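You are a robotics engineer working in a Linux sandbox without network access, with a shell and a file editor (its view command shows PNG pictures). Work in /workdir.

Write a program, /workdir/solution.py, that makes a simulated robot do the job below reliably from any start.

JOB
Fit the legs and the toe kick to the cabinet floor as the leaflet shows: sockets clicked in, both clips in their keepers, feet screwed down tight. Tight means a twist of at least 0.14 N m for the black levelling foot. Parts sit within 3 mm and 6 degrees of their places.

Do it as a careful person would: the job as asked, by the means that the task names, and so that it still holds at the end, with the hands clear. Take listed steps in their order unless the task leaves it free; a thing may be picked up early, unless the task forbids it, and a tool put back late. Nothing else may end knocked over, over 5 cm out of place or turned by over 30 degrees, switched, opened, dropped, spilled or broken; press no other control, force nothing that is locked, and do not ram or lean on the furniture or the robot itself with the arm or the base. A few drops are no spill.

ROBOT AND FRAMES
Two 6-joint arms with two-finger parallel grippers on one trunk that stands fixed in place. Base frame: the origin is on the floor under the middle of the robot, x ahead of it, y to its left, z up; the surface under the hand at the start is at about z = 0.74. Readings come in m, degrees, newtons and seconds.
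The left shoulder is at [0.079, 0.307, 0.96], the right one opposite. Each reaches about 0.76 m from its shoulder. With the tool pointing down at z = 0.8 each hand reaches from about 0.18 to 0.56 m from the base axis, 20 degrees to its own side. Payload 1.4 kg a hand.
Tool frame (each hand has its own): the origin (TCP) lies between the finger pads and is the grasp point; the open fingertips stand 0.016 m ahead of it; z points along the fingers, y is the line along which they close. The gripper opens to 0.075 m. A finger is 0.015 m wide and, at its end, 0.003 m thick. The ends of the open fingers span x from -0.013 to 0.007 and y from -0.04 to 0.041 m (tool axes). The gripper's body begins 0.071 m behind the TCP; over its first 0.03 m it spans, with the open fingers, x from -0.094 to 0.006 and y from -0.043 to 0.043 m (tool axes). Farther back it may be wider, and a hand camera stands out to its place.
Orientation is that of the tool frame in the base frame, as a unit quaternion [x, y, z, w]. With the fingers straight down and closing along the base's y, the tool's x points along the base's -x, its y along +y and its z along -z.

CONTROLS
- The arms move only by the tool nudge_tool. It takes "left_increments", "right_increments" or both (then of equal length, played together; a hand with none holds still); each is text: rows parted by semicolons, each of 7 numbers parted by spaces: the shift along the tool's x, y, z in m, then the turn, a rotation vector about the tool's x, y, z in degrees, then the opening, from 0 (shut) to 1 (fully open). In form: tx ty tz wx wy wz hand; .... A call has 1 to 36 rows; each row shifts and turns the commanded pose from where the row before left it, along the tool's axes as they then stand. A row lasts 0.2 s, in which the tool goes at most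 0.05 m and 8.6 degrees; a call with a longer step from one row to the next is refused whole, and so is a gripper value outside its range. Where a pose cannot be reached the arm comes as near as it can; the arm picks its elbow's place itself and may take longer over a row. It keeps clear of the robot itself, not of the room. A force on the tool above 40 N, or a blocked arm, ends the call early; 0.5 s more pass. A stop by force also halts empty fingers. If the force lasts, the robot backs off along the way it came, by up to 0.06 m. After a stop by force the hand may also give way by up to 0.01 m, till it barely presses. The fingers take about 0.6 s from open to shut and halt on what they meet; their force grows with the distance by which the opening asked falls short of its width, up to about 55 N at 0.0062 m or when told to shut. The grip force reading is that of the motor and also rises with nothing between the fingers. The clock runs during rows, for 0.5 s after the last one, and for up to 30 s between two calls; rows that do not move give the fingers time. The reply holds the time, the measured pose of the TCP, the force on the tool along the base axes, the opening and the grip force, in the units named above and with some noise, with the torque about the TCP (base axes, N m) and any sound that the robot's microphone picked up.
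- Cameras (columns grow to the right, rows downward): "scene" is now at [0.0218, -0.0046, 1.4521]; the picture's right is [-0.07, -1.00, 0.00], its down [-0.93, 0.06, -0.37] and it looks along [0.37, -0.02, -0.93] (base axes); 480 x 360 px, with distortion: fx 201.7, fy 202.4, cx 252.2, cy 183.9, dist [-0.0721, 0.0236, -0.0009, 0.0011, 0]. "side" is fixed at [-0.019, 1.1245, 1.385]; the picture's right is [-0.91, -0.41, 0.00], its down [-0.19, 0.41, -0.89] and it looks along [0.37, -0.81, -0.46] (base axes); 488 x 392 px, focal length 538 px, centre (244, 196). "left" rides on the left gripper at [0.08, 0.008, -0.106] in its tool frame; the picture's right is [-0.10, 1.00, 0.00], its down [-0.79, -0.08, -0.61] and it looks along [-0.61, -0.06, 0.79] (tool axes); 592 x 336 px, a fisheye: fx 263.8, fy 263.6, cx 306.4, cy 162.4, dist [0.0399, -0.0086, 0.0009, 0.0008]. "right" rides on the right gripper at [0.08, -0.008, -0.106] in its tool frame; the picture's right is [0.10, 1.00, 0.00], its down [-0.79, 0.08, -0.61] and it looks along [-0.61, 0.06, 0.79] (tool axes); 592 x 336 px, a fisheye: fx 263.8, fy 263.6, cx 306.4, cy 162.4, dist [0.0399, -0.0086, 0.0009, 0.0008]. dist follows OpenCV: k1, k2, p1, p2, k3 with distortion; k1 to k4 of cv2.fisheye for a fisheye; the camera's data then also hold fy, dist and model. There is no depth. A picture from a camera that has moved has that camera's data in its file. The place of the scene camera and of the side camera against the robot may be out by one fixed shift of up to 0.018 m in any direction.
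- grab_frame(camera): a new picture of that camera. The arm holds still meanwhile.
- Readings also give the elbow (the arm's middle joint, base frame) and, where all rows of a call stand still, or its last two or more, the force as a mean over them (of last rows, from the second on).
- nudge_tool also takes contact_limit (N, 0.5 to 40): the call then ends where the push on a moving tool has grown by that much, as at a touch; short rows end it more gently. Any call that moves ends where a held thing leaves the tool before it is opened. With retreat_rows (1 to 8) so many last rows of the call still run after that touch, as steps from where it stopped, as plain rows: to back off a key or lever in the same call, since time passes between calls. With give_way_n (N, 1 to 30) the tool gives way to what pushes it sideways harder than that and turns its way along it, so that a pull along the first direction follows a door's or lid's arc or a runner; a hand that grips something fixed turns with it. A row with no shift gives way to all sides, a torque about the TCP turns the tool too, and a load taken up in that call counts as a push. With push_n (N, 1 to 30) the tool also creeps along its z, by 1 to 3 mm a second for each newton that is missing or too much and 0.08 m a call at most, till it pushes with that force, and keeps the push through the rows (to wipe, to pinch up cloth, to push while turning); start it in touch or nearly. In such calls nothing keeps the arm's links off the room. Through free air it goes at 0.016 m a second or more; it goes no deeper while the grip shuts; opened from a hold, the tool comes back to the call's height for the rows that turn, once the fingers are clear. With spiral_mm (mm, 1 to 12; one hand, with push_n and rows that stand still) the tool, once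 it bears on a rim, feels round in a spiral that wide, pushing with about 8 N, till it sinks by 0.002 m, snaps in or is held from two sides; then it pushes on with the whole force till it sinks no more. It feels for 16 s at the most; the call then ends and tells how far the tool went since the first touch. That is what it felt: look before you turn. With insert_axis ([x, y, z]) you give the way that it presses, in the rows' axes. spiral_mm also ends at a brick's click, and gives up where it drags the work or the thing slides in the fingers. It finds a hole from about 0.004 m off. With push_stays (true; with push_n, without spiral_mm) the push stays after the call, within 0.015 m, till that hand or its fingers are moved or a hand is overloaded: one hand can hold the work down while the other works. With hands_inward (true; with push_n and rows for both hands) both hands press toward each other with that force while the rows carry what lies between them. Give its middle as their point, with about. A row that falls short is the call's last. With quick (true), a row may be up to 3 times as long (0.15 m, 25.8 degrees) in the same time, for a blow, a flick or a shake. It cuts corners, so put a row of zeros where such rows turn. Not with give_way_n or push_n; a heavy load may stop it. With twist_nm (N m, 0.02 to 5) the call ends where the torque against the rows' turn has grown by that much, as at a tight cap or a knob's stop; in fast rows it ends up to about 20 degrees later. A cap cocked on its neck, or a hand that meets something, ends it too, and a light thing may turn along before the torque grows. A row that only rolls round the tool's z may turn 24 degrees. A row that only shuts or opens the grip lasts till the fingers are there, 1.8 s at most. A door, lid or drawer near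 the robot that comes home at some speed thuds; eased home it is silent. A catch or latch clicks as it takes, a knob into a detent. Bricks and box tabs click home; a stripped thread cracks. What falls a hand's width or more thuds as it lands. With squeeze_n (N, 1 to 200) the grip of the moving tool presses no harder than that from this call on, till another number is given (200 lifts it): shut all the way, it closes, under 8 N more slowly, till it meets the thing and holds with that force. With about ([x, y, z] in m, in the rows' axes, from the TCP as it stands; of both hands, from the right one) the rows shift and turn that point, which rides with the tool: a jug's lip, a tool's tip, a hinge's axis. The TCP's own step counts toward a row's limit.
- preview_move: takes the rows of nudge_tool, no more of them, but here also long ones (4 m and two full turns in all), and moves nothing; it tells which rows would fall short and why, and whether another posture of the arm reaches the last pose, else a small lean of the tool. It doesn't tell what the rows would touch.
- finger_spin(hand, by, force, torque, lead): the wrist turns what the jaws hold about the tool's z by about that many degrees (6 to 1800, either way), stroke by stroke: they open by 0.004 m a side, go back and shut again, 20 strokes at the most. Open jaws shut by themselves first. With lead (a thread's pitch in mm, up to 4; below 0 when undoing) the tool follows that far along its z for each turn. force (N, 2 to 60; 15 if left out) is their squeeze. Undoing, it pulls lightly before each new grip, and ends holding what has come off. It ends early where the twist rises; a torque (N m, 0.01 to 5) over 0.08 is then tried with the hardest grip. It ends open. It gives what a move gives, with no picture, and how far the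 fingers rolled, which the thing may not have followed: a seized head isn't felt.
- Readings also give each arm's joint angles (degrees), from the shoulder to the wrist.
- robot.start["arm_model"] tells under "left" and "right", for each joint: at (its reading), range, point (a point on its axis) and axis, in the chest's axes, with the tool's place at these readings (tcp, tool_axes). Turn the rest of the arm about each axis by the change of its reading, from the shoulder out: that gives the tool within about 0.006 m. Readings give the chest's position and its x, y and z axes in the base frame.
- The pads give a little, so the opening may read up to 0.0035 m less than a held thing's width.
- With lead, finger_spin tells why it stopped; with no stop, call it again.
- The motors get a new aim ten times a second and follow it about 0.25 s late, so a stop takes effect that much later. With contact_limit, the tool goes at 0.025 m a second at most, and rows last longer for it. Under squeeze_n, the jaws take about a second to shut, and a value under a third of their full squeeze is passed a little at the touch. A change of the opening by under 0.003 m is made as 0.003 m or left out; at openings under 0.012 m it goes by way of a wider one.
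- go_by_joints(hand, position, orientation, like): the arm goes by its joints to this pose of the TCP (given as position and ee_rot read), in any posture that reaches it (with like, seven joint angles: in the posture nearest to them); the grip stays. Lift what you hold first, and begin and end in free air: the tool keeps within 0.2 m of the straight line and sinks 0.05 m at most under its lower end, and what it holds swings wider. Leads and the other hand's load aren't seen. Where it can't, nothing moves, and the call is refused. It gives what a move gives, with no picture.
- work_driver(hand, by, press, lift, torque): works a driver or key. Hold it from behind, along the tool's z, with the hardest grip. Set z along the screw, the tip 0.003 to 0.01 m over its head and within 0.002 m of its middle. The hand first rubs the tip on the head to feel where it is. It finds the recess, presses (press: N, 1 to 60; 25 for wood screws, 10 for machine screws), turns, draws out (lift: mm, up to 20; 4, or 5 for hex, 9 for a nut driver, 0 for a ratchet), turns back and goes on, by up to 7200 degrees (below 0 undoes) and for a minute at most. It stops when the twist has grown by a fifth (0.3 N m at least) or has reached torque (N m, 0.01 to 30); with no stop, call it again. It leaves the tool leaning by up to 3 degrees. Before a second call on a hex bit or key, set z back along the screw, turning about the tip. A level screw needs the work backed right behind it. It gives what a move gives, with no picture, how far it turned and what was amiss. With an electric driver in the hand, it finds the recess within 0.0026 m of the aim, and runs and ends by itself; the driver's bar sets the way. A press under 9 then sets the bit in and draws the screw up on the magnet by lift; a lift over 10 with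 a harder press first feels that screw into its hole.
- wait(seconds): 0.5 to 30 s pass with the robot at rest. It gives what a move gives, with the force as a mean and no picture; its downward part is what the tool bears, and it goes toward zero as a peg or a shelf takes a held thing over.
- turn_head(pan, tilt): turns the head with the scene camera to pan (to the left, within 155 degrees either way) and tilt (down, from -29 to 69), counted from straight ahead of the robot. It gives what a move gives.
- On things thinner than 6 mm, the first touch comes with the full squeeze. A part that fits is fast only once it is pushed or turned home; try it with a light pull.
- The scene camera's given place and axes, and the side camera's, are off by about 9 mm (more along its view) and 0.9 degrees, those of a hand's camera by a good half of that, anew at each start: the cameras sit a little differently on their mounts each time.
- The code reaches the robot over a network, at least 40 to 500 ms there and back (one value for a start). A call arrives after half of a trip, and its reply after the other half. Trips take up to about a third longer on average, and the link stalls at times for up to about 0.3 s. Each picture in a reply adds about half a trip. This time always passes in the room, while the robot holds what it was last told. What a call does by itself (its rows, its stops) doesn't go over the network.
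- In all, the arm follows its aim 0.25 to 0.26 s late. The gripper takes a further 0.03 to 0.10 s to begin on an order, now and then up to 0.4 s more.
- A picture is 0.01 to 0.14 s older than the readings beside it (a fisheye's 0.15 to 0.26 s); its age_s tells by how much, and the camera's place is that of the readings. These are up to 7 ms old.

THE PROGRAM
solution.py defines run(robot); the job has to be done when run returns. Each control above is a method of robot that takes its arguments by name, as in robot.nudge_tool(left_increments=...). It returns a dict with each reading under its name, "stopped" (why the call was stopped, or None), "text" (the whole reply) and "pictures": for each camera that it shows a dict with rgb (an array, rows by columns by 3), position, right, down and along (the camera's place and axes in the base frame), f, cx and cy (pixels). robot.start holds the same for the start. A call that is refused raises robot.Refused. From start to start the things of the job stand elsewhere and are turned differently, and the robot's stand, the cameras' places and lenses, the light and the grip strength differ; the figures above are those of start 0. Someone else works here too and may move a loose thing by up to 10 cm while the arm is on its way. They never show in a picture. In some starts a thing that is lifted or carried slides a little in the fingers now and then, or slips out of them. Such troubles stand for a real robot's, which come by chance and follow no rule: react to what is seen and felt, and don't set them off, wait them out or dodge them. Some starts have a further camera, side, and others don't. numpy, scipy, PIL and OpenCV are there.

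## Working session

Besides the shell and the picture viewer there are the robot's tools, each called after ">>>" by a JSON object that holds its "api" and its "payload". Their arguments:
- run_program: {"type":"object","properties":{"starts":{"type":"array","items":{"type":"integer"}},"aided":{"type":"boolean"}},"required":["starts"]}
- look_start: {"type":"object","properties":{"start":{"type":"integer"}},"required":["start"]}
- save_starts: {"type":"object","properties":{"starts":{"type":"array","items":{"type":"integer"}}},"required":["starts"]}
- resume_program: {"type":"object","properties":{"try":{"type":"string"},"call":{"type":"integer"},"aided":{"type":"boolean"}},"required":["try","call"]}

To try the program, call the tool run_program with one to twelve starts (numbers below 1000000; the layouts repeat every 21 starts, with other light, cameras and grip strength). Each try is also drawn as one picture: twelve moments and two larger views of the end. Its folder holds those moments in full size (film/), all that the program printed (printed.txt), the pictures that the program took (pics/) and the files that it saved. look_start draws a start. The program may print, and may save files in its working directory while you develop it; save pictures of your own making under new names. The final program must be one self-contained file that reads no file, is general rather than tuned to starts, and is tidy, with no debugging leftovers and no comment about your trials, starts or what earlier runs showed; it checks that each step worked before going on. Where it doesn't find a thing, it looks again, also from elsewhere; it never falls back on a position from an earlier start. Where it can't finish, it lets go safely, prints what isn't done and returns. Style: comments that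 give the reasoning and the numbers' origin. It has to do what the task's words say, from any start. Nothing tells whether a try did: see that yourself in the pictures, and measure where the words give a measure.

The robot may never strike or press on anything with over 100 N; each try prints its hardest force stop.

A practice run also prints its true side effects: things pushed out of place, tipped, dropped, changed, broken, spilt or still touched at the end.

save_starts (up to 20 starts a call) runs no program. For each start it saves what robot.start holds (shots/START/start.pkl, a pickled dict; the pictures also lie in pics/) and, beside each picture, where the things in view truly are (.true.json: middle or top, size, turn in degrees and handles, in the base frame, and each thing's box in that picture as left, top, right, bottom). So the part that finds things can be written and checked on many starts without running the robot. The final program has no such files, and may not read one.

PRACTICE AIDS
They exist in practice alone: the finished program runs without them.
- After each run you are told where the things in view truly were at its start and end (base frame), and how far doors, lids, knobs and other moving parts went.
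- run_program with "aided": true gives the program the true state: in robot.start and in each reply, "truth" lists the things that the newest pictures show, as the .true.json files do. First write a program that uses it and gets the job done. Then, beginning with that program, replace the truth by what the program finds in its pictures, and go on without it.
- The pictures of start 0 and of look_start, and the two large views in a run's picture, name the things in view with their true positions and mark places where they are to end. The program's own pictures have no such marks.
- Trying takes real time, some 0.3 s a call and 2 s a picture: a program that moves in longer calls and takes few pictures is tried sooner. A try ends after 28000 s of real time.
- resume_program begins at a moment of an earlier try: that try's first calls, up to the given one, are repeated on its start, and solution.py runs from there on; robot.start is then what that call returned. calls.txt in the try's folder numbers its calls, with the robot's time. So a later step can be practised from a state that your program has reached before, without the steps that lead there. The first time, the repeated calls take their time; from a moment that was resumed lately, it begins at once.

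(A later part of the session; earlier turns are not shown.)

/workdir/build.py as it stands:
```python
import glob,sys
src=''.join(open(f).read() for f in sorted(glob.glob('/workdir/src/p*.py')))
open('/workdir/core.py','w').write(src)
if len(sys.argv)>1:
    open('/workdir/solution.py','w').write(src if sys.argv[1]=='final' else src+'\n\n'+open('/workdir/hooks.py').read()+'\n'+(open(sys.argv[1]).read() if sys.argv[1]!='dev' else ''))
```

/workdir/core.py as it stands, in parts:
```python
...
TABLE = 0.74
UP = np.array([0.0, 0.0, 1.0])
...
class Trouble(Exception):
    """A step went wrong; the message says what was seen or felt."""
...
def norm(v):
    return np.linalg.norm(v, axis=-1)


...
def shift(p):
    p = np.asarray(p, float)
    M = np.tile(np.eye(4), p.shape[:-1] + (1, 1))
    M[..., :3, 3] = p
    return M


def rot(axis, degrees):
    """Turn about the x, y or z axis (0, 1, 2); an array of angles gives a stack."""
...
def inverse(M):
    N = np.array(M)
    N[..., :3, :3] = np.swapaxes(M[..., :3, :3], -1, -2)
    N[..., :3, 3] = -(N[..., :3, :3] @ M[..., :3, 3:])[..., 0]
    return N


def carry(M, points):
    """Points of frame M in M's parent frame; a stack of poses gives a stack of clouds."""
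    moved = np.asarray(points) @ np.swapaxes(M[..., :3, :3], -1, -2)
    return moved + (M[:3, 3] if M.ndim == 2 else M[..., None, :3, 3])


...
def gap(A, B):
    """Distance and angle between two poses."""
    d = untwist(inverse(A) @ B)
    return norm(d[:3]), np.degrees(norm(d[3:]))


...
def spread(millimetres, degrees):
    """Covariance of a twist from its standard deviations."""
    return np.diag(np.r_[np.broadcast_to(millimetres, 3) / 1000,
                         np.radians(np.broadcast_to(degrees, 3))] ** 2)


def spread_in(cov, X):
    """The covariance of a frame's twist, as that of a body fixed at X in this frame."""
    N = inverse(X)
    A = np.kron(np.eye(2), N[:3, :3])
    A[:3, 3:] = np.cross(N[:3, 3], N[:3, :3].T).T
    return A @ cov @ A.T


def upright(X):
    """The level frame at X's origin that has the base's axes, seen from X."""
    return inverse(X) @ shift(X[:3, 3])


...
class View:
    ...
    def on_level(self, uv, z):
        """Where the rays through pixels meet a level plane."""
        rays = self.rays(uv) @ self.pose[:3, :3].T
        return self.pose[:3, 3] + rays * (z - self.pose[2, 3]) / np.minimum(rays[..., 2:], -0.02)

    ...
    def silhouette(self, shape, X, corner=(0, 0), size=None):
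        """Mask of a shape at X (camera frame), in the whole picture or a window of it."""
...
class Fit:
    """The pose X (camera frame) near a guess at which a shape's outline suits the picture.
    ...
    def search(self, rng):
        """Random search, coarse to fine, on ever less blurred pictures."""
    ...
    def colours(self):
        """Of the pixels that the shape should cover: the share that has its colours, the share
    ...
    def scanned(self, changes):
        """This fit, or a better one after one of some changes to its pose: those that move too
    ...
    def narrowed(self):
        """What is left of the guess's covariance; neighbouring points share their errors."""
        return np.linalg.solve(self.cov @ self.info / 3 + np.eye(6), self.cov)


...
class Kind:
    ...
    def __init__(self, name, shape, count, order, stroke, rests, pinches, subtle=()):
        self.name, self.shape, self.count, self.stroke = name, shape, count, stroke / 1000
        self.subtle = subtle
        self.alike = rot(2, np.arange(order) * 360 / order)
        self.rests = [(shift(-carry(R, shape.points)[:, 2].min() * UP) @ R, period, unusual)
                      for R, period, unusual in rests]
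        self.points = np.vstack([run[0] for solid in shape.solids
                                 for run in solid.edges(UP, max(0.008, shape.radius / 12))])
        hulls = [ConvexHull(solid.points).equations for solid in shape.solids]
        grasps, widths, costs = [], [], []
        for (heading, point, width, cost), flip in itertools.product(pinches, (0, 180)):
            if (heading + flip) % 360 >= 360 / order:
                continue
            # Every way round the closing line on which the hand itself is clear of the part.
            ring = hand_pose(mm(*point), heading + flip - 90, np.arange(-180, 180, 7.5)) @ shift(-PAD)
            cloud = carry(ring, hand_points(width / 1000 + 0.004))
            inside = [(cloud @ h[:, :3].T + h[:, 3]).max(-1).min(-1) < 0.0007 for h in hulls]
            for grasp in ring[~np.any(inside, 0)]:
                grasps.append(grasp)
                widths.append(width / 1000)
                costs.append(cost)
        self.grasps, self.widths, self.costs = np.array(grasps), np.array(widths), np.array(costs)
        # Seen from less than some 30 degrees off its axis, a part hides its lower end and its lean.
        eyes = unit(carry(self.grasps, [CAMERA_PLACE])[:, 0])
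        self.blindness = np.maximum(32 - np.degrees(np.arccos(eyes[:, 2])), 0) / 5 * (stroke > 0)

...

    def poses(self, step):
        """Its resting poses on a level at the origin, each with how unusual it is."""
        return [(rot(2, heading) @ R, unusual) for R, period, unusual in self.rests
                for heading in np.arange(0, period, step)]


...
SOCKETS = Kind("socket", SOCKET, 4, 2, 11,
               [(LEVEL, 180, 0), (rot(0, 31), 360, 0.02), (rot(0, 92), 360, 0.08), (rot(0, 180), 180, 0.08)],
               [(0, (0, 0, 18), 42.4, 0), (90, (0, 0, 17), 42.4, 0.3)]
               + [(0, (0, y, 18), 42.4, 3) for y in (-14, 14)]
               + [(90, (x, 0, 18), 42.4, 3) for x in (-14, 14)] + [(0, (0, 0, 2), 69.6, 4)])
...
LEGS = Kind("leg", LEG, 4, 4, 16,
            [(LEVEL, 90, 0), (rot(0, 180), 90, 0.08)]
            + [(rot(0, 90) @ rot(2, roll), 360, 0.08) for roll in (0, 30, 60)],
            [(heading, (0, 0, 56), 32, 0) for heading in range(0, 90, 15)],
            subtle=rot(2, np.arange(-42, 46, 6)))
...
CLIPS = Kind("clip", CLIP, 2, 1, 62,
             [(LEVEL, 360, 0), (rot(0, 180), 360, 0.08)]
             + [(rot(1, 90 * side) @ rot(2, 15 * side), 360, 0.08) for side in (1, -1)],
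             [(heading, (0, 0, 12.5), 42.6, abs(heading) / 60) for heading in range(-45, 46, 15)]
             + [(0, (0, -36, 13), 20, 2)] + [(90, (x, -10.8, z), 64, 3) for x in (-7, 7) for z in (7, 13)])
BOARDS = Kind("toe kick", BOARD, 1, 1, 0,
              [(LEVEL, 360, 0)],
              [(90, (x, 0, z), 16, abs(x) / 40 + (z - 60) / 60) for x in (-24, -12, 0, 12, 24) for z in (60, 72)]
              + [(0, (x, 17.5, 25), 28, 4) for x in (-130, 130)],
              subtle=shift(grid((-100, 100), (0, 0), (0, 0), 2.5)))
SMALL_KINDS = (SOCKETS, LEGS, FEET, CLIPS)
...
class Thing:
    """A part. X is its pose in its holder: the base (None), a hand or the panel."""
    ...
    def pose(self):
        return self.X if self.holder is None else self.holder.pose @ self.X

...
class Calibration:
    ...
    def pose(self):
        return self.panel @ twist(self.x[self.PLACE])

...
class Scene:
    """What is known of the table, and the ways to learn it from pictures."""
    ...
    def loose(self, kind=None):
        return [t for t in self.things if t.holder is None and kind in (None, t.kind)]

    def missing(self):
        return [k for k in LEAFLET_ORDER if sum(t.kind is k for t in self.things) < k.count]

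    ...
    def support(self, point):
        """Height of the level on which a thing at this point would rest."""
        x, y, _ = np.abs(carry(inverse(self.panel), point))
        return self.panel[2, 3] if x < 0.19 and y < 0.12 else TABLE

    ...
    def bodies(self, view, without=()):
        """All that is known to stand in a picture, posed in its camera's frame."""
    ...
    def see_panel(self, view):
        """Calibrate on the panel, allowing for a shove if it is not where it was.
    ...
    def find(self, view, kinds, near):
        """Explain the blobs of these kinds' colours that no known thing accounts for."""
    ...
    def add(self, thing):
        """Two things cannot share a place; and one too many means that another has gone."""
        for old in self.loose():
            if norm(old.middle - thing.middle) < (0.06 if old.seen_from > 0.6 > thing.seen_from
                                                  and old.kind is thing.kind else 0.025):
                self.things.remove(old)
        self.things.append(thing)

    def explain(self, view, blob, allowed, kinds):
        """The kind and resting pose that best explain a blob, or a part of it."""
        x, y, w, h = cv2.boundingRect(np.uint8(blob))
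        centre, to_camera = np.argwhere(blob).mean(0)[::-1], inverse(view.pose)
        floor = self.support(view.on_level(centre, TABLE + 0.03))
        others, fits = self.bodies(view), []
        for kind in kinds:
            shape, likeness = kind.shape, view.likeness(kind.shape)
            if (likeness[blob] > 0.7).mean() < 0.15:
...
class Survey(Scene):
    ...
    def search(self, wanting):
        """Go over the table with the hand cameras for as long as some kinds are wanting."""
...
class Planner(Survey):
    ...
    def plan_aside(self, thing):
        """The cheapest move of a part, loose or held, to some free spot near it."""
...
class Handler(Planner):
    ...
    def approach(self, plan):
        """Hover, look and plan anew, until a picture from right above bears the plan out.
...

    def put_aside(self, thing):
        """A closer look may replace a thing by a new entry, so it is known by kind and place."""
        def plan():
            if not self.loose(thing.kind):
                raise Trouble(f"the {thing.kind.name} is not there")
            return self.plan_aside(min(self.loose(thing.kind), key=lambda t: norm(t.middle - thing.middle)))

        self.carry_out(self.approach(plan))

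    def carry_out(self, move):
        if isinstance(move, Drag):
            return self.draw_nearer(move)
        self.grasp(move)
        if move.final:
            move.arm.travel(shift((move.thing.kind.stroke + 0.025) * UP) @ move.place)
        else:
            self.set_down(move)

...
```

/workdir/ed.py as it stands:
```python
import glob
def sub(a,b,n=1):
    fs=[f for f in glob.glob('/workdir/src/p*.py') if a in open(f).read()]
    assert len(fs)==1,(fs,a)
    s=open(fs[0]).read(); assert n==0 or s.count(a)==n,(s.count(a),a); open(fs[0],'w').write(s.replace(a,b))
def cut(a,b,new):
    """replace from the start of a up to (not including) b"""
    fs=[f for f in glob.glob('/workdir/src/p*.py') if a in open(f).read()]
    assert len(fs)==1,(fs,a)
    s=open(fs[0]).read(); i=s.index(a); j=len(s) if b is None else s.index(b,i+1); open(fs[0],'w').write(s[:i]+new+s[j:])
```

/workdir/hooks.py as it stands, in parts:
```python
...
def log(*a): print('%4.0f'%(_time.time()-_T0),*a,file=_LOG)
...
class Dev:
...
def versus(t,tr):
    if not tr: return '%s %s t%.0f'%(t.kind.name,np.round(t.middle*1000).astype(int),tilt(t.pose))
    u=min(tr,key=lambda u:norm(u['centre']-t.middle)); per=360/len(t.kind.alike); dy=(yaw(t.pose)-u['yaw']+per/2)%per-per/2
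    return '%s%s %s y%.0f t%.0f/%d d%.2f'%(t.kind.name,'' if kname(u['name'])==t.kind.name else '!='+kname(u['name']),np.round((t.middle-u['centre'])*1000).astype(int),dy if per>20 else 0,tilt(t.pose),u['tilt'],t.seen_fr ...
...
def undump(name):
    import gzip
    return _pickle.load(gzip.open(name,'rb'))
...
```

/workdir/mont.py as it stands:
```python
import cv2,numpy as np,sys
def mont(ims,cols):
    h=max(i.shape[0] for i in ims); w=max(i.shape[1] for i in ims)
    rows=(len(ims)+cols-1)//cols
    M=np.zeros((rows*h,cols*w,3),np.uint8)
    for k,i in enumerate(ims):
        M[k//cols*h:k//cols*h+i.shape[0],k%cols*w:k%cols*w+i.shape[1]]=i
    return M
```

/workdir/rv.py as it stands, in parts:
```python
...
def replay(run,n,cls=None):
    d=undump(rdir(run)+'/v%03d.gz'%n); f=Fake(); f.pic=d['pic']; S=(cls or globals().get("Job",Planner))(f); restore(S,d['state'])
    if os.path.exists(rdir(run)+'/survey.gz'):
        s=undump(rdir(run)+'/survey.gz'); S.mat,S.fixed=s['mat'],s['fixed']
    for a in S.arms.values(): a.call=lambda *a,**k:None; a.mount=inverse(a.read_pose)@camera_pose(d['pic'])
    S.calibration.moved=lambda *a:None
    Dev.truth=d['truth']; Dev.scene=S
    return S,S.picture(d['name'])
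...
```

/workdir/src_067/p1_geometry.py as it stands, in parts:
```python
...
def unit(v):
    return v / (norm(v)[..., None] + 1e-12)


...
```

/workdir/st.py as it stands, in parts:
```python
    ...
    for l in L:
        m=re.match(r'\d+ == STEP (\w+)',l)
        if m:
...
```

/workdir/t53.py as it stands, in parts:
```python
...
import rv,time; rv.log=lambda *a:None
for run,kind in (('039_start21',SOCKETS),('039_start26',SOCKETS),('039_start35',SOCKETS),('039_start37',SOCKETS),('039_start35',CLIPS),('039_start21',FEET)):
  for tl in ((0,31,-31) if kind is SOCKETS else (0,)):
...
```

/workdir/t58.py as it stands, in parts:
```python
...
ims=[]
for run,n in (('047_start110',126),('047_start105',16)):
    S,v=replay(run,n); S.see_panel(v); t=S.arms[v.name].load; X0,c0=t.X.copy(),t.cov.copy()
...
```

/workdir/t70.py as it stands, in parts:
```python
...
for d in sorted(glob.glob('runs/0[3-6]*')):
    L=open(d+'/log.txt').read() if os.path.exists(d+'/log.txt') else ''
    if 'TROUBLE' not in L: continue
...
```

```bash
cd /workdir && cat > ed27.py <<'EOF'
from ed import *
cut('''    def explain(self, view, blob, allowed, kinds):''',None,'''    def guesses(self, view, blob, allowed, kinds):
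        """The kinds and resting poses whose silhouettes best cover a blob, or a part of it."""
        x, y, w, h = cv2.boundingRect(np.uint8(blob))
        centre, to_camera = np.argwhere(blob).mean(0)[::-1], inverse(view.pose)
        floor, guesses = self.support(view.on_level(centre, TABLE + 0.03)), []
        for kind in kinds:
            shape, likeness = kind.shape, view.likeness(kind.shape)
            if (likeness[blob] > 0.7).mean() < 0.15:
                continue
            pixels = view.focal[0] / norm(view.on_level(centre, floor + 0.04) - view.pose[:3, 3])
            half = int(1.25 * shape.radius * pixels) + 2
            votes = np.pad((2 * likeness - 1) * allowed, half).astype(np.float32)
            window, matches = votes[y:y + h + 2 * half, x:x + w + 2 * half], []
            for R, unusual in kind.poses(3 if kind is BOARDS else 15):
                middle = carry(R, shape.middle)

                def pose_at(uv):
                    return shift(view.on_level(uv, floor + middle[2]) - middle) @ R

                template = view.silhouette(shape, to_camera @ pose_at(centre), centre - half, (2 * half + 1,) * 2)
                match = cv2.matchTemplate(window, np.float32(template), cv2.TM_CCORR)
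                _, most, _, at = cv2.minMaxLoc(match)
                matches.append((most / blob.sum() - unusual, unusual, pose_at(np.add(at, (x, y)) * 1.0)))
            chosen = []
            for value, unusual, X in sorted(matches, key=lambda m: -m[0]):
                if len(chosen) < 4 and all(min(gap(X @ S, Y)[1] for S in kind.alike) > 22 for Y in chosen):
                    chosen.append(X)
                    guesses.append((value, unusual, kind, X))
        return [guess[1:] for guess in sorted(guesses, key=lambda guess: -guess[0])[:7]]

    def explain(self, view, blob, allowed, kinds):
        """The part that best explains a blob, if any does."""
        guesses, others = self.guesses(view, blob, allowed, kinds), self.bodies(view)

        def fitted(kind, X, millimetres, degrees):
            slack = spread_in(spread(millimetres, degrees), inverse(upright(X) @ shift(kind.shape.middle)))
            return Fit(view, kind.shape, inverse(view.pose) @ X, slack, others, 3)

        def rated(kind, fit, unusual, least):
            (share, shown, shading), mask = fit.colours(), view.silhouette(kind.shape, fit.X)
            # The board's glossy face may mirror the mat, but then its long edges are plain.
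            sound = fit.score > 0.55 and share > 0.5 and shown > 0.4 if kind is BOARDS else \\
                fit.score > least and share > 0.7 and shown > 0.55 and allowed[mask > 0].mean() > 0.4
            if not sound or fit.support <= 10 + 15 * view.fisheye:
                return []
            covered = ((2 * view.likeness(kind.shape) - 1) * mask * allowed).sum() / blob.sum()
            sunk = view.fisheye * self.sunk(kind, view.pose @ fit.X)
            return [(0.7 * covered + fit.score + 0.5 * share + 0.3 * shading - unusual - (sunk / 0.02) ** 2, kind, fit)]

        found = []
        for unusual, kind, X in guesses:
            found += rated(kind, fitted(kind, X, (3, 3, 4), (2, 2, 2 if kind is BOARDS else 7)), unusual, 0.42)
        if view.fisheye and BOARDS not in kinds and all(fit.score < 0.6 for _, _, fit in found):
            # A part that has fallen may be propped up on an edge, at any angle.
            for unusual, kind, X in guesses:
                if rated(kind, fitted(kind, X, 3, 2), 0, 0.1) or True:
                    for millimetres, degrees in ((5, 16), (4, 10), (3, 4)):
                        fit = fitted(kind, X, millimetres, degrees)
                        X = view.pose @ fit.X
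                    found += rated(kind, fit, unusual + 0.1, 0.58)
        if not found:
            return None
        _, kind, fit = max(found, key=lambda entry: entry[0])
        fit = fit.scanned(kind.subtle)
        return Thing(kind, view.pose @ fit.X, fit.narrowed(), norm(fit.X[:3, 3]))
''')
EOF
python3 ed27.py && python3 build.py && cat > t71.py <<'EOF'
# find afresh in given pictures
import sys,time
from rv import *; import rv
rv.log=lambda *a:None
cases=[('068_start173',[29,30,31,32,34,35,38,39,40,42,43,44,60,61]),('068_start172',[20]),('039_start26',[158,159,160,161,162]),('047_start107',[120,122,123,124]),('047_start110',[75,76,77,79])]
if len(sys.argv)>1: cases=[(sys.argv[1],[int(a) for a in sys.argv[2:]])]
for run,ns in cases:
    for n in ns:
        S,v=replay(run,n)
        if v.name=='scene': continue
        S.see_panel(v); S.things=[t for t in S.things if t.holder is not None or t.kind is BOARDS or norm(t.middle-v.pose[:3,3])>0.36]
        t0=time.time(); k=len(S.things); S.find(v,SMALL_KINDS,0.36)
        print(run,n,'%.1fs'%(time.time()-t0),'; '.join(versus(t,Dev.truth) for t in S.things if t.seen_in==v.number))
EOF
python3 t71.py
```

```text
068_start173 29 2.4s socket [ 0  1 -1] y-0 t22/23 d0.31
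068_start173 30 3.3s 
068_start173 31 2.7s socket [-7 -2  9] y-15 t34/23 d0.26
068_start173 32 4.2s socket [-2  1  0] y-0 t22/23 d0.21
068_start173 34 2.6s socket [-1  1 -1] y-0 t23/24 d0.30
068_start173 35 3.8s socket [-4  3  3] y-2 t6/24 d0.21; clip [20 -4  2] y163 t0/0 d0.29
068_start173 38 6.7s socket [-1  1  0] y-0 t0/0 d0.29; socket [-2  0  0] y0 t0/0 d0.34
068_start173 39 4.9s socket [-2  1  1] y0 t0/0 d0.35
068_start173 40 5.8s socket [-1  1 -1] y0 t24/24 d0.19; socket [-1  0  0] y-0 t0/0 d0.29; socket [-3  0  0] y-0 t0/0 d0.34
068_start173 42 2.6s socket [-1  1 -1] y-0 t23/24 d0.30
068_start173 43 4.5s socket [ 0  0 -2] y-1 t23/24 d0.21
068_start173 44 3.2s socket [-2  1  1] y0 t0/0 d0.36
068_start173 60 0.1s 
068_start173 61 3.5s foot!=socket [  4  -2 -10] y0 t44/23 d0.27
068_start172 20 5.0s socket [0 2 1] y-0 t1/0 d0.20; leg [ 0 -3  0] y-2 t0/0 d0.30
039_start26 158 4.1s leg [1 1 0] y-1 t0/0 d0.28; socket [2 1 0] y-2 t23/20 d0.31
039_start26 159 2.4s socket [-2  2 -2] y0 t20/20 d0.23
039_start26 160 4.0s socket [ 2  1 -1] y-1 t25/23 d0.31; leg [1 1 0] y-1 t0/0 d0.28
039_start26 161 2.8s 
039_start26 162 1.5s socket [-2  0  0] y-0 t24/23 d0.32
047_start107 120 4.1s 
047_start107 122 2.4s 
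047_start107 123 4.1s socket [-194  -16   -6] y11 t23/0 d0.36
047_start107 124 4.1s 
047_start110 75 0.1s 
047_start110 76 0.5s foot [-1 -2  2] y0 t0/0 d0.37
047_start110 77 0.1s 
047_start110 79 0.6s foot [-2 -3  6] y0 t0/0 d0.33
```

```bash
cd /workdir && cat > ed28.py <<'EOF'
from ed import *
sub('''    def poses(self, step):
        """Its resting poses on a level at the origin, each with how unusual it is."""
        return [(rot(2, heading) @ R, unusual) for R, period, unusual in self.rests
                for heading in np.arange(0, period, step)]
''','''    def poses(self, step, propped=False):
        """Its resting poses on a level at the origin, each with how unusual it is. Propped, it
        is tipped from these by 22 degrees: as far as the panel's edge tips a socket."""
        rests = self.rests
        if propped:
            tipped = [(rot(axis, angle) @ R, unusual) for R, _, unusual in rests
                      for axis in (0, 1) for angle in (22, -22)]
            rests = [(self.grounded(R), 360, unusual + 0.1) for R, unusual in tipped]
        return [(rot(2, heading) @ R, unusual) for R, period, unusual in rests
                for heading in np.arange(0, period, step)]

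    def grounded(self, R):
        return shift(-carry(R, self.shape.points)[:, 2].min() * UP) @ R
''')
sub('''        self.rests = [(shift(-carry(R, shape.points)[:, 2].min() * UP) @ R, period, unusual)
                      for R, period, unusual in rests]
''','''        self.rests = [(self.grounded(R), period, unusual) for R, period, unusual in rests]
''')
sub('''    def guesses(self, view, blob, allowed, kinds):''','''    def guesses(self, view, blob, allowed, kinds, propped=False):''')
sub('''kind.poses(3 if kind is BOARDS else 15):
                middle''','''kind.poses(3 if kind is BOARDS else 24 if propped else 15, propped):
                middle''')
sub('''if len(chosen) < 4 and all(''','''if len(chosen) < 4 + 8 * propped and all(''')
sub('''key=lambda guess: -guess[0])[:7]]''','''key=lambda guess: -guess[0])[:7 + 11 * propped]]''')
cut('''        guesses, others = self.guesses(view, blob, allowed, kinds), self.bodies(view)''','''        def fitted(''','''        others = self.bodies(view)

''')
cut('''        found = []
        for unusual, kind, X in guesses:''','''        if not found:''','''        found = []
        for unusual, kind, X in self.guesses(view, blob, allowed, kinds):
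            found += rated(kind, fitted(kind, X, (3, 3, 4), (2, 2, 2 if kind is BOARDS else 7)), unusual, 0.42)
        # A part that has fallen may be propped up on some edge.
        wanted = [kind for kind in self.missing() if kind in kinds and kind is not BOARDS]
        if view.fisheye and all(fit.score < 0.6 for _, _, fit in found):
            for unusual, kind, X in self.guesses(view, blob, allowed, wanted, propped=True):
                rough = fitted(kind, X, (5, 5, 7), 9)
                if rough.score > 0.3:
                    found += rated(kind, fitted(kind, view.pose @ rough.X, 3, 4), unusual, 0.58)
''')
EOF
python3 ed28.py && python3 build.py && python3 t71.py
```

```text
068_start173 29 2.8s socket [-9 -2 13] y-14 t33/23 d0.29
068_start173 30 4.9s socket [-2  1  0] y-0 t23/23 d0.22
068_start173 31 3.1s socket [-7 -2  9] y-15 t34/23 d0.26
068_start173 32 6.5s socket [-2  1  0] y-0 t22/23 d0.21
068_start173 34 2.8s 
068_start173 35 5.0s socket [-3  1  1] y-0 t23/24 d0.21; clip [20 -4  2] y163 t0/0 d0.29
068_start173 38 6.9s socket [-1  1  0] y-0 t0/0 d0.29; socket [-2  0  0] y0 t0/0 d0.34
068_start173 39 4.5s socket [-2  1  0] y-0 t23/24 d0.25; socket [-2  1  1] y0 t0/0 d0.35
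068_start173 40 5.9s socket [-1  0  0] y-0 t0/0 d0.29; socket [-3  0  0] y-0 t0/0 d0.34
068_start173 42 2.8s 
068_start173 43 4.7s 
068_start173 44 3.3s socket [-1  1 -1] y-0 t23/24 d0.26; socket [-2  1  1] y0 t0/0 d0.36
068_start173 60 0.1s 
068_start173 61 4.5s socket [-2  1 -2] y-0 t24/23 d0.27
068_start172 20 2.4s socket [0 2 1] y-0 t1/0 d0.20; leg [ 0 -3  0] y-2 t0/0 d0.30
039_start26 158 5.2s leg [1 1 0] y-1 t0/0 d0.28; socket [2 1 0] y-2 t23/20 d0.31
039_start26 159 2.5s socket [-2  2 -2] y0 t20/20 d0.23
039_start26 160 5.4s socket [ 2  1 -1] y-1 t25/23 d0.31; leg [1 1 0] y-1 t0/0 d0.28
039_start26 161 2.4s 
039_start26 162 2.3s socket [-2  0  0] y-0 t24/23 d0.32
047_start107 120 1.2s 
047_start107 122 0.8s 
047_start107 123 1.3s 
047_start107 124 1.3s 
047_start110 75 0.1s 
047_start110 76 0.5s foot [-1 -2  2] y0 t0/0 d0.37
047_start110 77 0.1s 
047_start110 79 0.5s foot [-2 -3  6] y0 t0/0 d0.33
```

```bash
cd /workdir && cat > t72.py <<'EOF'
import sys,time
from rv import *; import rv
rv.log=lambda *a:None
old=Fit.__init__; fits=[]
def init(s,*a,**k): old(s,*a,**k); fits.append(s)
Fit.__init__=init
og=Scene.guesses
def g(S,view,blob,allowed,kinds,propped=False):
    t0=time.time(); r=og(S,view,blob,allowed,kinds,propped); fits.append(('blob',int(blob.sum()),np.argwhere(blob).mean(0)[::-1].astype(int),propped,'%.1fs'%(time.time()-t0))); return r
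Scene.guesses=g
run=sys.argv[1]
for n in sys.argv[2:]:
    S,v=replay(run,int(n)); S.see_panel(v); S.things=[t for t in S.things if t.holder is not None or t.kind is BOARDS or norm(t.middle-v.pose[:3,3])>0.36]
    fits.clear(); S.find(v,SMALL_KINDS,0.36); K={k.shape:k for k in SMALL_KINDS}
    for f in fits:
        if isinstance(f,tuple): print('\n',n,*f); continue
        t=Thing(K[f.shape],v.pose@f.X,None,0); g=Thing(K[f.shape],v.pose@f.guess,None,0)
        if f.score>0.3: print('   s%.2f'%f.score,np.round(f.colours(),2).tolist(),versus(t,Dev.truth)[:-6],'<-',versus(g,Dev.truth)[:-6])
EOF
python3 t72.py 068_start173 34 43 38 | cut -c1-150 | head -90
```

```text
 34 blob 2142 [296  66] False 0.2s
   s0.41 [0.78, 1.0, 0.08] socket [-10   0   7] y-22 t4/24 <- socket [-10   0   8] y-21 t0/24
   s0.31 [0.81, 1.0, 0.05] socket [-17  -4   5] y-24 t31/24 <- socket [-14  -1   8] y-21 t31/24

 34 blob 2142 [296  66] True 0.4s
   s0.38 [0.8, 1.0, 0.01] socket [-15   0  12] y-28 t12/24 <- socket [-12   1   7] y-27 t22/24
   s0.41 [0.8, 1.0, 0.01] socket [-16   0  12] y-28 t12/24 <- socket [-15   0  12] y-28 t12/24
   s0.34 [0.86, 1.0, 0.12] socket [-17   2  17] y-70 t26/24 <- socket [-18  -1  16] y-75 t22/24
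   s0.34 [0.86, 1.0, 0.09] socket [-17   2  16] y-69 t26/24 <- socket [-17   2  17] y-70 t26/24
   s0.40 [0.81, 1.0, 0.0] socket [-21  -1  21] y65 t23/24 <- socket [-16  -3  16] y69 t22/24
   s0.40 [0.8, 1.0, 0.0] socket [-21  -1  22] y66 t23/24 <- socket [-21  -1  21] y65 t23/24
   s0.48 [0.77, 1.0, 0.16] socket [-16  -4  12] y-1 t22/24 <- socket [-19  -4  16] y-3 t22/24
   s0.50 [0.78, 1.0, 0.18] socket [-15  -3  11] y2 t25/24 <- socket [-16  -4  12] y-1 t22/24
   s0.37 [0.78, 1.0, 0.0] socket [-22   5  23] y89 t25/24 <- socket [-19  -1  19] y-87 t37/24
   s0.41 [0.79, 1.0, 0.01] socket [-21   5  22] y89 t25/24 <- socket [-22   5  23] y89 t25/24
   s0.39 [0.81, 1.0, 0.05] socket [-25  -3  19] y-36 t80/24 <- socket [-21  -5  14] y-39 t70/24
   s0.41 [0.8, 1.0, 0.05] socket [-25  -4  20] y-36 t81/24 <- socket [-25  -3  19] y-36 t80/24
   s0.34 [0.86, 1.0, 0.07] socket [-22  -4  24] y-30 t46/24 <- socket [-23  -4  19] y-15 t37/24
   s0.34 [0.86, 1.0, 0.05] socket [-23  -4  24] y-30 t46/24 <- socket [-22  -4  24] y-30 t46/24
   s0.33 [0.79, 1.0, 0.03] socket [-23  -1  18] y-59 t24/24 <- socket [-19  -2  16] y-51 t22/24
   s0.33 [0.78, 1.0, 0.03] socket [-24  -2  19] y-59 t24/24 <- socket [-23  -1  18] y-59 t24/24
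   s0.37 [0.8, 1.0, 0.01] socket [-19  -6  15] y26 t37/24 <- socket [-20  -3  16] y21 t22/24
   s0.38 [0.8, 1.0, 0.01] socket [-19  -6  14] y25 t37/24 <- socket [-19  -6  15] y26 t37/24

 43 blob 4225 [269  87] False 0.3s
   s0.35 [0.92, 1.0, 0.01] foot!=socket [-16   9  10] y0 t1/24 <- foot!=socket [-14   7   7] y0 t0/24
   s0.32 [0.89, 1.0, 0.04] foot!=socket [-12   7  16] y0 t88/24 <- foot!=socket [-9  4 15] y0 t90/24

 43 blob 4225 [269  87] True 0.6s
   s0.31 [0.83, 1.0, 0.01] socket [-15  10  15] y77 t22/24 <- socket [-15   9  16] y69 t22/24
   s0.33 [0.84, 1.0, 0.01] socket [-16  10  16] y77 t23/24 <- socket [-15  10  15] y77 t22/24
   s0.39 [0.92, 1.0, 0.09] socket [-10   4  14] y62 t155/24 <- socket [-8  8 15] y69 t158/24
   s0.39 [0.91, 1.0, 0.09] socket [-12   5  15] y62 t152/24 <- socket [-10   4  14] y62 t155/24
   s0.31 [0.86, 1.0, 0.04] socket [-17   5  22] y62 t156/24 <- socket [-8  2 15] y45 t158/24
   s0.40 [0.82, 1.0, 0.02] socket [-21   5  27] y61 t156/24 <- socket [-17   5  22] y62 t156/24
   s0.34 [0.78, 0.98, 0.03] socket [-20   4  12] y-63 t70/24 <- socket [-22   5  12] y-63 t53/24
   s0.36 [0.77, 0.98, 0.05] socket [-19   3  11] y-62 t71/24 <- socket [-20   4  12] y-63 t70/24

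 43 blob 1229 [370 108] False 0.1s

 43 blob 1229 [370 108] True 0.6s
   s0.31 [0.52, 1.0, 0.0] leg!=socket [105  45   8] y39 t73/24 <- leg!=socket [114  65   2] y27 t68/24
   s0.34 [0.51, 1.0, 0.0] leg!=socket [104  44   9] y39 t73/24 <- leg!=socket [105  45   8] y39 t73/24
   s0.39 [0.52, 1.0, 0.0] leg!=socket [90 41 14] y-10 t104/24 <- leg!=socket [112  65   3] y-6 t112/24
   s0.49 [0.52, 1.0, 0.0] leg!=socket [85 32 17] y-9 t99/24 <- leg!=socket [90 41 14] y-10 t104/24
   s0.33 [0.4, 1.0, 0.0] leg!=socket [-10 190  20] y-18 t24/0 <- leg!=socket [-10 197  24] y-23 t22/0
   s0.34 [0.4, 1.0, 0.0] leg!=socket [-11 190  20] y-18 t24/0 <- leg!=socket [-10 190  20] y-18 t24/0
   s0.37 [0.52, 1.0, 0.0] leg!=socket [90 40 15] y-4 t100/24 <- leg!=socket [113  66   3] y15 t112/24
   s0.50 [0.51, 1.0, 0.0] leg!=socket [85 33 17] y-10 t96/24 <- leg!=socket [90 40 15] y-4 t100/24

 38 blob 5593 [304  63] False 0.3s
   s0.31 [0.89, 1.0, 0.0] foot!=socket [-15   3   8] y0 t2/24 <- foot!=socket [-14  -3   7] y0 t0/24

 38 blob 5593 [304  63] True 0.8s
   s0.35 [0.83, 1.0, 0.03] socket [-11   1   6] y-24 t10/24 <- socket [-15  -2   7] y-27 t22/24
   s0.36 [0.83, 1.0, 0.03] socket [-11   0   6] y-22 t9/24 <- socket [-11   1   6] y-24 t10/24
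   s0.37 [0.82, 1.0, 0.0] socket [-23  -1  21] y-89 t27/24 <- socket [-21  -2  19] y-87 t37/24
   s0.35 [0.82, 1.0, 0.01] socket [-21   1  20] y-85 t28/24 <- socket [-23  -1  21] y-89 t27/24
   s0.32 [0.77, 1.0, 0.06] socket [-28  -6  17] y-36 t65/24 <- socket [-25  -6  14] y-39 t70/24
   s0.31 [0.73, 1.0, 0.06] socket [-31  -6  18] y-38 t69/24 <- socket [-28  -6  17] y-36 t65/24
   s0.45 [0.87, 1.0, 0.17] socket [-11   8  13] y-82 t148/24 <- socket [-11   3  15] y-87 t158/24
   s0.35 [0.82, 1.0, 0.06] socket [-12   9  14] y-77 t147/24 <- socket [-11   8  13] y-82 t148/24
   s0.33 [0.83, 1.0, 0.08] socket [-12   1  18] y73 t163/24 <- socket [-7 -3 15] y69 t158/24
   s0.34 [0.82, 1.0, 0.07] socket [-12   1  18] y74 t163/24 <- socket [-12   1  18] y73 t163/24

 38 blob 2111 [108  79] False 0.2s
   s0.71 [0.88, 1.0, 0.23] socket [-1  1  0] y-0 t0/0 <- socket [-4  2  0] y-12 t0/0
   s0.39 [0.89, 1.0, 0.06] foot!=socket [-12   5   1] y0 t45/0 <- foot!=socket [-11   6   2] y0 t45/0
   s0.41 [0.88, 1.0, 0.03] foot!=socket [-12   2   0] y0 t45/0 <- foot!=socket [-12   3   2] y0 t45/0
   s0.34 [0.89, 1.0, 0.02] foot!=socket [-15   1   1] y0 t45/0 <- foot!=socket [-15   1   2] y0 t45/0
   s0.35 [0.89, 1.0, 0.09] foot!=socket [-23  11   7] y0 t91/0 <- foot!=socket [-23  11   7] y0 t90/0
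   s0.33 [0.8, 1.0, 0.06] socket [-5  1  2] y1 t31/0 <- socket [-2 -2  0] y-12 t31/0
   s0.39 [0.86, 1.0, 0.01] socket [-2 -4  3] y-2 t177/0 <- socket [ 3 -2  0] y-12 t180/0

 38 blob 1236 [179 124] False 0.2s
   s0.68 [0.84, 1.0, 0.2] socket [-2  0  0] y0 t0/0 <- socket [-4  0  0] y-2 t0/0
   s0.40 [0.85, 1.0, 0.08] foot!=socket [-15   1   1] y0 t45/0 <- foot!=socket [-14   2   2] y0 t45/0
   s0.32 [0.82, 1.0, 0.16] foot!=socket [-15  -4   0] y0 t45/0 <- foot!=socket [-15  -3   2] y0 t45/0
   s0.37 [0.91, 1.0, 0.04] foot!=socket [-11   4   1] y0 t2/0 <- foot!=socket [-11  -1   0] y0 t0/0
   s0.52 [0.85, 1.0, 0.28] socket [-4 -1  1] y-7 t2/0 <- socket [-6 -2  0] y-32 t0/0
   s0.39 [0.9, 1.0, 0.01] foot!=socket [-20  -1   1] y0 t45/0 <- foot!=socket [-19   0   2] y0 t45/0

 38 blob 1225 [304 125] False 0.1s

 38 blob 1225 [304 125] True 0.5s
   s0.40 [0.56, 1.0, 0.0] leg!=socket [92 40 12] y2 t98/24 <- leg!=socket [112  62   3] y27 t112/24
   s0.48 [0.56, 1.0, 0.0] leg!=socket [90 38 13] y-2 t97/24 <- leg!=socket [92 40 12] y2 t98/24
   s0.42 [0.56, 1.0, 0.0] leg!=socket [88 40 13] y-7 t99/24 <- leg!=socket [111  63   3] y-6 t112/24
   s0.48 [0.55, 1.0, 0.0] leg!=socket [88 38 14] y-8 t98/24 <- leg!=socket [88 40 13] y-7 t99/24
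```

```bash
cd /workdir && cat > ed29.py <<'EOF'
from ed import *
sub('''        floor, guesses = self.support(view.on_level(centre, TABLE + 0.03)), []
        for kind in kinds:
''','''        support, guesses = self.support(view.on_level(centre, TABLE + 0.03)), []
        # What seems to be on the panel may hang down over its edge.
        for kind, floor in itertools.product(kinds, {support, TABLE} if propped else [support]):
''')
sub('''if len(chosen) < 4 + 8 * propped and all(''','''if len(chosen) < 4 + 4 * propped and all(''')
sub('''        def fitted(kind, X, millimetres, degrees):
            slack = spread_in(spread(millimetres, degrees), inverse(upright(X) @ shift(kind.shape.middle)))
''','''        def fitted(kind, X, millimetres, degrees, farther=0.0):
            slack = spread_in(spread(millimetres, degrees), inverse(upright(X) @ shift(kind.shape.middle)))
            sight = farther * unit(kind.shape.middle - carry(inverse(X), view.pose[:3, 3]))
            slack[:3, :3] += np.outer(sight, sight)
''')
sub("rough = fitted(kind, X, (5, 5, 7), 9)","rough = fitted(kind, X, 3, 9, 0.012)")
sub("fitted(kind, view.pose @ rough.X, 3, 4), unusual, 0.58)","fitted(kind, view.pose @ rough.X, 2, 4, 0.006), unusual, 0.58)")
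EOF
python3 ed29.py && python3 build.py && python3 t71.py; grep -n "def spread_in" -A8 src/p1_geometry.py;  grep -n "def upright" -A6 src/p1_geometry.py
```

```text
068_start173 29 3.3s socket [ 0  1 -1] y-0 t22/23 d0.31
068_start173 30 3.7s socket [-2  1  0] y-0 t23/23 d0.22
068_start173 31 3.7s socket [-1  0 -1] y-0 t23/23 d0.27
068_start173 32 5.7s socket [-2  1  0] y-0 t22/23 d0.21
068_start173 34 3.4s socket [-1  1 -1] y-0 t23/24 d0.30
068_start173 35 6.0s socket [-3  1  1] y-0 t23/24 d0.21; clip [20 -4  2] y163 t0/0 d0.29
068_start173 38 8.2s socket [ 0  1 -2] y-0 t23/24 d0.19; socket [-1  1  0] y-0 t0/0 d0.29; socket [-2  0  0] y0 t0/0 d0.34
068_start173 39 5.2s socket [-1  1 -1] y-0 t23/24 d0.25; socket [-2  1  1] y0 t0/0 d0.35
068_start173 40 6.5s socket [-1  1 -1] y0 t24/24 d0.19; socket [-1  0  0] y-0 t0/0 d0.29; socket [-3  0  0] y-0 t0/0 d0.34
068_start173 42 3.3s socket [-1  1 -1] y-0 t23/24 d0.30
068_start173 43 5.3s socket [ 0  0 -2] y-1 t23/24 d0.21
068_start173 44 3.9s socket [-1  1 -1] y-0 t23/24 d0.26; socket [-2  1  1] y0 t0/0 d0.36
068_start173 60 0.1s 
068_start173 61 3.9s socket [ 0  0 -2] y2 t23/23 d0.27
068_start172 20 2.3s socket [0 2 1] y-0 t1/0 d0.20; leg [ 0 -3  0] y-2 t0/0 d0.30
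039_start26 158 4.5s leg [1 1 0] y-1 t0/0 d0.28; socket [2 1 0] y-2 t23/20 d0.31
039_start26 159 1.9s socket [-2  2 -2] y0 t20/20 d0.23
039_start26 160 4.8s socket [ 2  1 -1] y-1 t25/23 d0.31; leg [1 1 0] y-1 t0/0 d0.28
039_start26 161 1.9s 
039_start26 162 1.9s socket [-2  0  0] y-0 t24/23 d0.32
047_start107 120 1.1s 
047_start107 122 0.7s 
047_start107 123 1.3s 
047_start107 124 1.2s 
047_start110 75 0.1s 
047_start110 76 0.5s foot [-1 -2  2] y0 t0/0 d0.37
047_start110 77 0.1s 
047_start110 79 0.6s foot [-2 -3  6] y0 t0/0 d0.33
104:def spread_in(cov, X):
105-    """The covariance of a frame's twist, as that of a body fixed at X in this frame."""
106-    N = inverse(X)
107-    A = np.kron(np.eye(2), N[:3, :3])
108-    A[:3, 3:] = np.cross(N[:3, 3], N[:3, :3].T).T
109-    return A @ cov @ A.T
110-
111-
112-def upright(X):
112:def upright(X):
113-    """The level frame at X's origin that has the base's axes, seen from X."""
114-    return inverse(X) @ shift(X[:3, 3])
115-
116-
117-def tilt(X):
118-    return np.degrees(np.arccos(np.clip(X[..., 2, 2], -1, 1)))
```

```bash
cd /workdir && python3 - <<'EOF'
from ed import *
sub("inverse(upright(X) @ shift(kind.shape.middle)))","inverse(shift(kind.shape.middle) @ upright(X)))")
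cut('''    def put_aside(self, thing):''','''    def carry_out(''','''    def put_aside(self, thing):
        """A closer look may replace a thing by a new entry, so it is known by its place."""
        def plan():
            there = [other for other in self.loose() if norm(other.middle - thing.middle) < 0.04]
            if not there:
                raise Trouble(f"the {thing.kind.name} is not there")
            return self.plan_aside(min(there, key=lambda other: norm(other.middle - thing.middle)))

        self.carry_out(self.approach(plan))

''')
EOF
python3 build.py; cat > t73.py <<'EOF'
import re,glob,sys
from rv import *; import rv
rv.log=lambda *a:None
for d in sorted(glob.glob('runs/068*')+glob.glob('runs/054*')):
    kind=None
    for l in open(d+'/log.txt'):
        m=re.search(r'== STEP (\w+)',l)
        if m: kind=m[1]
        m=re.search(r'>> measure (\d+) True q(\S+) \[(.*?)\] \[(.*?)\] TRUE \[(.*?)\] y(\S+) t(\d+)',l)
        if m and kind==sys.argv[1]:
            x=undump(d+'/v%03d.gz'%int(m[1])); S,v=replay(d[5:],int(m[1])); K={'clip':CLIPS,'leg':LEGS,'socket':SOCKETS}[kind]
            t=[t for t in S.things if t.kind is K and t.holder is S.calibration and not t.done][-1]
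            s=unit(carry(inverse(S.panel),v.pose[:3,3])-carry(t.X,K.shape.middle))
            o,r,tr=(np.array(m[k].split(),float) for k in(3,4,5))
            o=o+np.cross(np.radians(r),K.shape.middle*1000)
            print(d[5:],m[1],'q',m[2],'off',o,'rot',r,'true',tr,'y',m[6],'sight',s,'along %.1f across %.1f'%(o@s,norm(o-(o@s)*s)))
EOF
python3 t73.py clip | sed 's/  */ /g; s/\[ /[/g; s/ \]/]/g; s/_start/_/'
```

```text
054_118 80 q 0.76 off [0. -0.7 2.6] rot [0.2 0.8 1.] true [0.6 -0.8 0.] y 2 sight [-0.3 -0.1 1.] along 2.5 across 0.8
054_118 87 q 0.72 off [-0.5 0.1 3.2] rot [1.3 0.4 1.2] true [0.7 -0.1 0.] y 2 sight [-0.2 -0.2 1.] along 3.1 across 0.7
054_120 63 q 0.76 off [-0.6 -0.7 0.8] rot [-0.2 1.7 -0.9] true [0.1 -1.3 0.] y -1 sight [-0.3 -0.2 1.] along 1.0 across 0.6
054_120 69 q 0.75 off [1.2 -1.1 1.8] rot [-0.1 -1.9 -1.2] true [0.6 0.7 0.] y -2 sight [0.3 -0.1 0.9] along 2.2 across 1.1
054_121 71 q 0.85 off [-0.9 -0.2 0.] rot [-0.7 0.8 -1.5] true [-0. -0.4 0.] y -2 sight [-0.3 -0.1 1.] along 0.3 across 0.9
054_121 79 q 0.86 off [-2.1 -0.4 2.] rot [1.2 1.3 -1.] true [-0.8 0.1 0.] y -2 sight [-0.5 -0.1 0.9] along 2.7 across 0.9
054_122 74 q 0.73 off [-1.3 -0.8 2.6] rot [0.7 1.1 -2.1] true [-1.2 -1.5 0.] y -2 sight [-0.3 -0.1 1.] along 2.9 across 0.8
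054_122 82 q 0.80 off [-1.3 0.4 1.9] rot [0.9 0.7 -2.5] true [-1.2 1.6 0.] y -2 sight [-0.3 0. 1.] along 2.2 across 0.8
054_123 70 q 0.74 off [-0.4 1.4 0.1] rot [0.6 1.5 0.9] true [1. 1. 0.] y 1 sight [-0.5 -0.1 0.9] along 0.1 across 1.4
054_123 80 q 0.77 off [-0.9 -0.8 2.3] rot [1.2 1.5 -0.1] true [0. -0.1 0.] y 0 sight [-0.3 -0.1 0.9] along 2.5 across 0.6
054_124 62 q 0.82 off [0. -0.8 1.4] rot [-0.4 -0.8 -0.2] true [0. 0.1 0.] y 0 sight [0.3 -0.1 1.] along 1.4 across 0.8
054_124 70 q 0.77 off [-1. -0.3 0.9] rot [0.1 1.4 -1.2] true [-0. 0. 0.] y -0 sight [-0.3 -0. 1.] along 1.1 across 0.7
054_138 59 q 0.81 off [1.8 1.8 2.5] rot [0.5 -1.7 -0.1] true [0.8 1.8 0.] y -1 sight [0.4 0.2 0.9] along 3.4 across 1.2
054_138 68 q 0.83 off [1.7 -0.6 1.3] rot [1.5 -1.7 0.5] true [1.8 -0.9 0.] y -0 sight [0.3 0. 1.] along 1.8 across 1.4
054_161 93 q 0.82 off [1.2 -0.3 2.5] rot [0.8 -1.3 -1.2] true [0.7 1. 0.] y -2 sight [0.2 -0.1 1.] along 2.7 across 0.6
068_168 72 q 0.73 off [-0.6 0.1 1.5] rot [0.5 1. -0.9] true [-0. -0.2 0.] y -2 sight [-0.5 -0.1 0.9] along 1.6 across 0.4
068_168 81 q 0.87 off [1.3 -0.3 1.4] rot [1. -1.4 -0.7] true [-0.3 -0.2 0.] y -2 sight [0.5 -0.1 0.9] along 1.9 across 0.5
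068_169 75 q 0.77 off [-0.5 0.5 3.8] rot [0.6 0.5 1.] true [0.5 0.8 0.] y 1 sight [-0.3 -0.1 1.] along 3.7 across 1.0
068_169 83 q 0.73 off [-0.7 -0.2 3.6] rot [1.1 1.5 -0.5] true [0.9 -0.4 0.] y 0 sight [-0.3 -0.1 0.9] along 3.6 across 0.4
068_170 68 q 0.85 off [3.3 2.1 0.8] rot [0.9 -0.7 0.3] true [0.9 0.3 0.] y -0 sight [0.6 0.5 0.6] along 3.6 across 1.9
068_170 69 q 0.88 off [4.2 1.4 2.6] rot [0.7 -1.4 0.7] true [0.9 0.3 0.] y -0 sight [0.5 0.3 0.8] along 4.7 across 2.0
068_170 70 q 0.83 off [4.7 0.1 3.] rot [0.9 -1.9 0.8] true [0.9 0.3 0.] y -0 sight [0.6 -0. 0.8] along 5.3 across 1.8
068_170 79 q 0.86 off [-2.1 0.1 2.3] rot [0.4 1.7 -1.1] true [-0.2 0.4 0.] y -0 sight [-0.4 0.1 0.9] along 3.0 across 0.9
068_170 95 q 0.83 off [2.2 -0.4 4.] rot [1. -1.5 0.6] true [-0.1 -0.1 0.] y -0 sight [0.3 -0. 1.] along 4.5 across 0.8
068_171 73 q 0.77 off [-0.4 0.1 0.3] rot [-0.1 -0.5 1.5] true [0. -0.1 0.] y 2 sight [0.2 -0.2 1.] along 0.2 across 0.5
068_171 82 q 0.79 off [1.4 -1.1 3.9] rot [-0.8 -0.4 0.8] true [-0.1 -0.2 0.] y 1 sight [0.3 -0.1 1.] along 4.2 across 0.6
068_172 67 q 0.85 off [2.1 0.3 1.6] rot [0.2 -0.8 1.9] true [-0.2 -0.4 0.] y 1 sight [0.6 -0.1 0.8] along 2.5 across 0.9
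068_172 75 q 0.85 off [-0.7 0.2 3.3] rot [-0.4 0.8 0.] true [0.9 0.2 0.] y 2 sight [-0.3 -0.1 0.9] along 3.3 across 0.7
068_182 87 q 0.75 off [1.4 0.9 0.] rot [-0. -1.4 1.4] true [1.1 0.9 0.] y 2 sight [0.3 -0.2 0.9] along 0.2 across 1.7
068_182 95 q 0.76 off [0.7 -0.3 2.2] rot [0.1 -1.7 1.1] true [0.3 -0. 0.] y 1 sight [0.3 -0.2 0.9] along 2.3 across 0.1
068_182 105 q 0.80 off [-2. 2.8 0.4] rot [0.7 0.9 -0.2] true [0.1 1. 0.] y -0 sight [-0.6 0.5 0.6] along 2.8 across 1.9
068_182 106 q 0.83 off [-2.8 1.9 2.4] rot [0.6 1.5 -0.6] true [0.1 1. 0.] y -0 sight [-0.6 0.3 0.8] along 3.9 across 1.3
068_182 107 q 0.72 off [-3.6 0.9 3.1] rot [0.6 1.7 -1.3] true [0.1 1. 0.] y -0 sight [-0.6 -0.1 0.8] along 4.6 across 1.5
068_182 114 q 0.85 off [-1.7 1.5 1.6] rot [0.3 1.5 -0.] true [0.2 0. 0.] y 1 sight [-0.6 0.3 0.8] along 2.7 across 1.0
068_188 83 q 0.82 off [1.1 0.8 1.1] rot [0.8 -0.5 -1.1] true [1. 0.4 0.] y -1 sight [0.3 0. 1.] along 1.4 across 1.0
068_188 89 q 0.83 off [2.7 1.1 4.4] rot [0.3 -1.3 -1.6] true [0.9 0.4 0.] y -2 sight [0.4 0.2 0.9] along 5.3 across 0.5
068_188 90 q 0.79 off [2.6 2.4 1.5] rot [0.7 -1.1 -2.1] true [1. 0.5 0.] y -2 sight [0.6 0.5 0.6] along 3.7 across 1.0
068_188 91 q 0.89 off [2.7 0.2 2.] rot [0.5 -1.9 -2.] true [1. 0.5 0.] y -2 sight [0.6 -0. 0.8] along 3.2 across 1.0
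068_188 98 q 0.81 off [2.6 0.7 4.1] rot [-0.1 -1.5 -0.7] true [1.1 0.7 0.] y -1 sight [0.4 0.2 0.9] along 4.9 across 0.7
068_188 99 q 0.82 off [3.7 0. 3.3] rot [0.5 -2. -0.1] true [1. 0.7 0.] y -1 sight [0.6 -0. 0.8] along 4.9 across 0.9
068_188 100 q 0.80 off [1. -0.5 4.2] rot [1.2 -1.6 -1.2] true [1. 0.6 0.] y -1 sight [0.1 -0.1 1.] along 4.3 across 0.7
```

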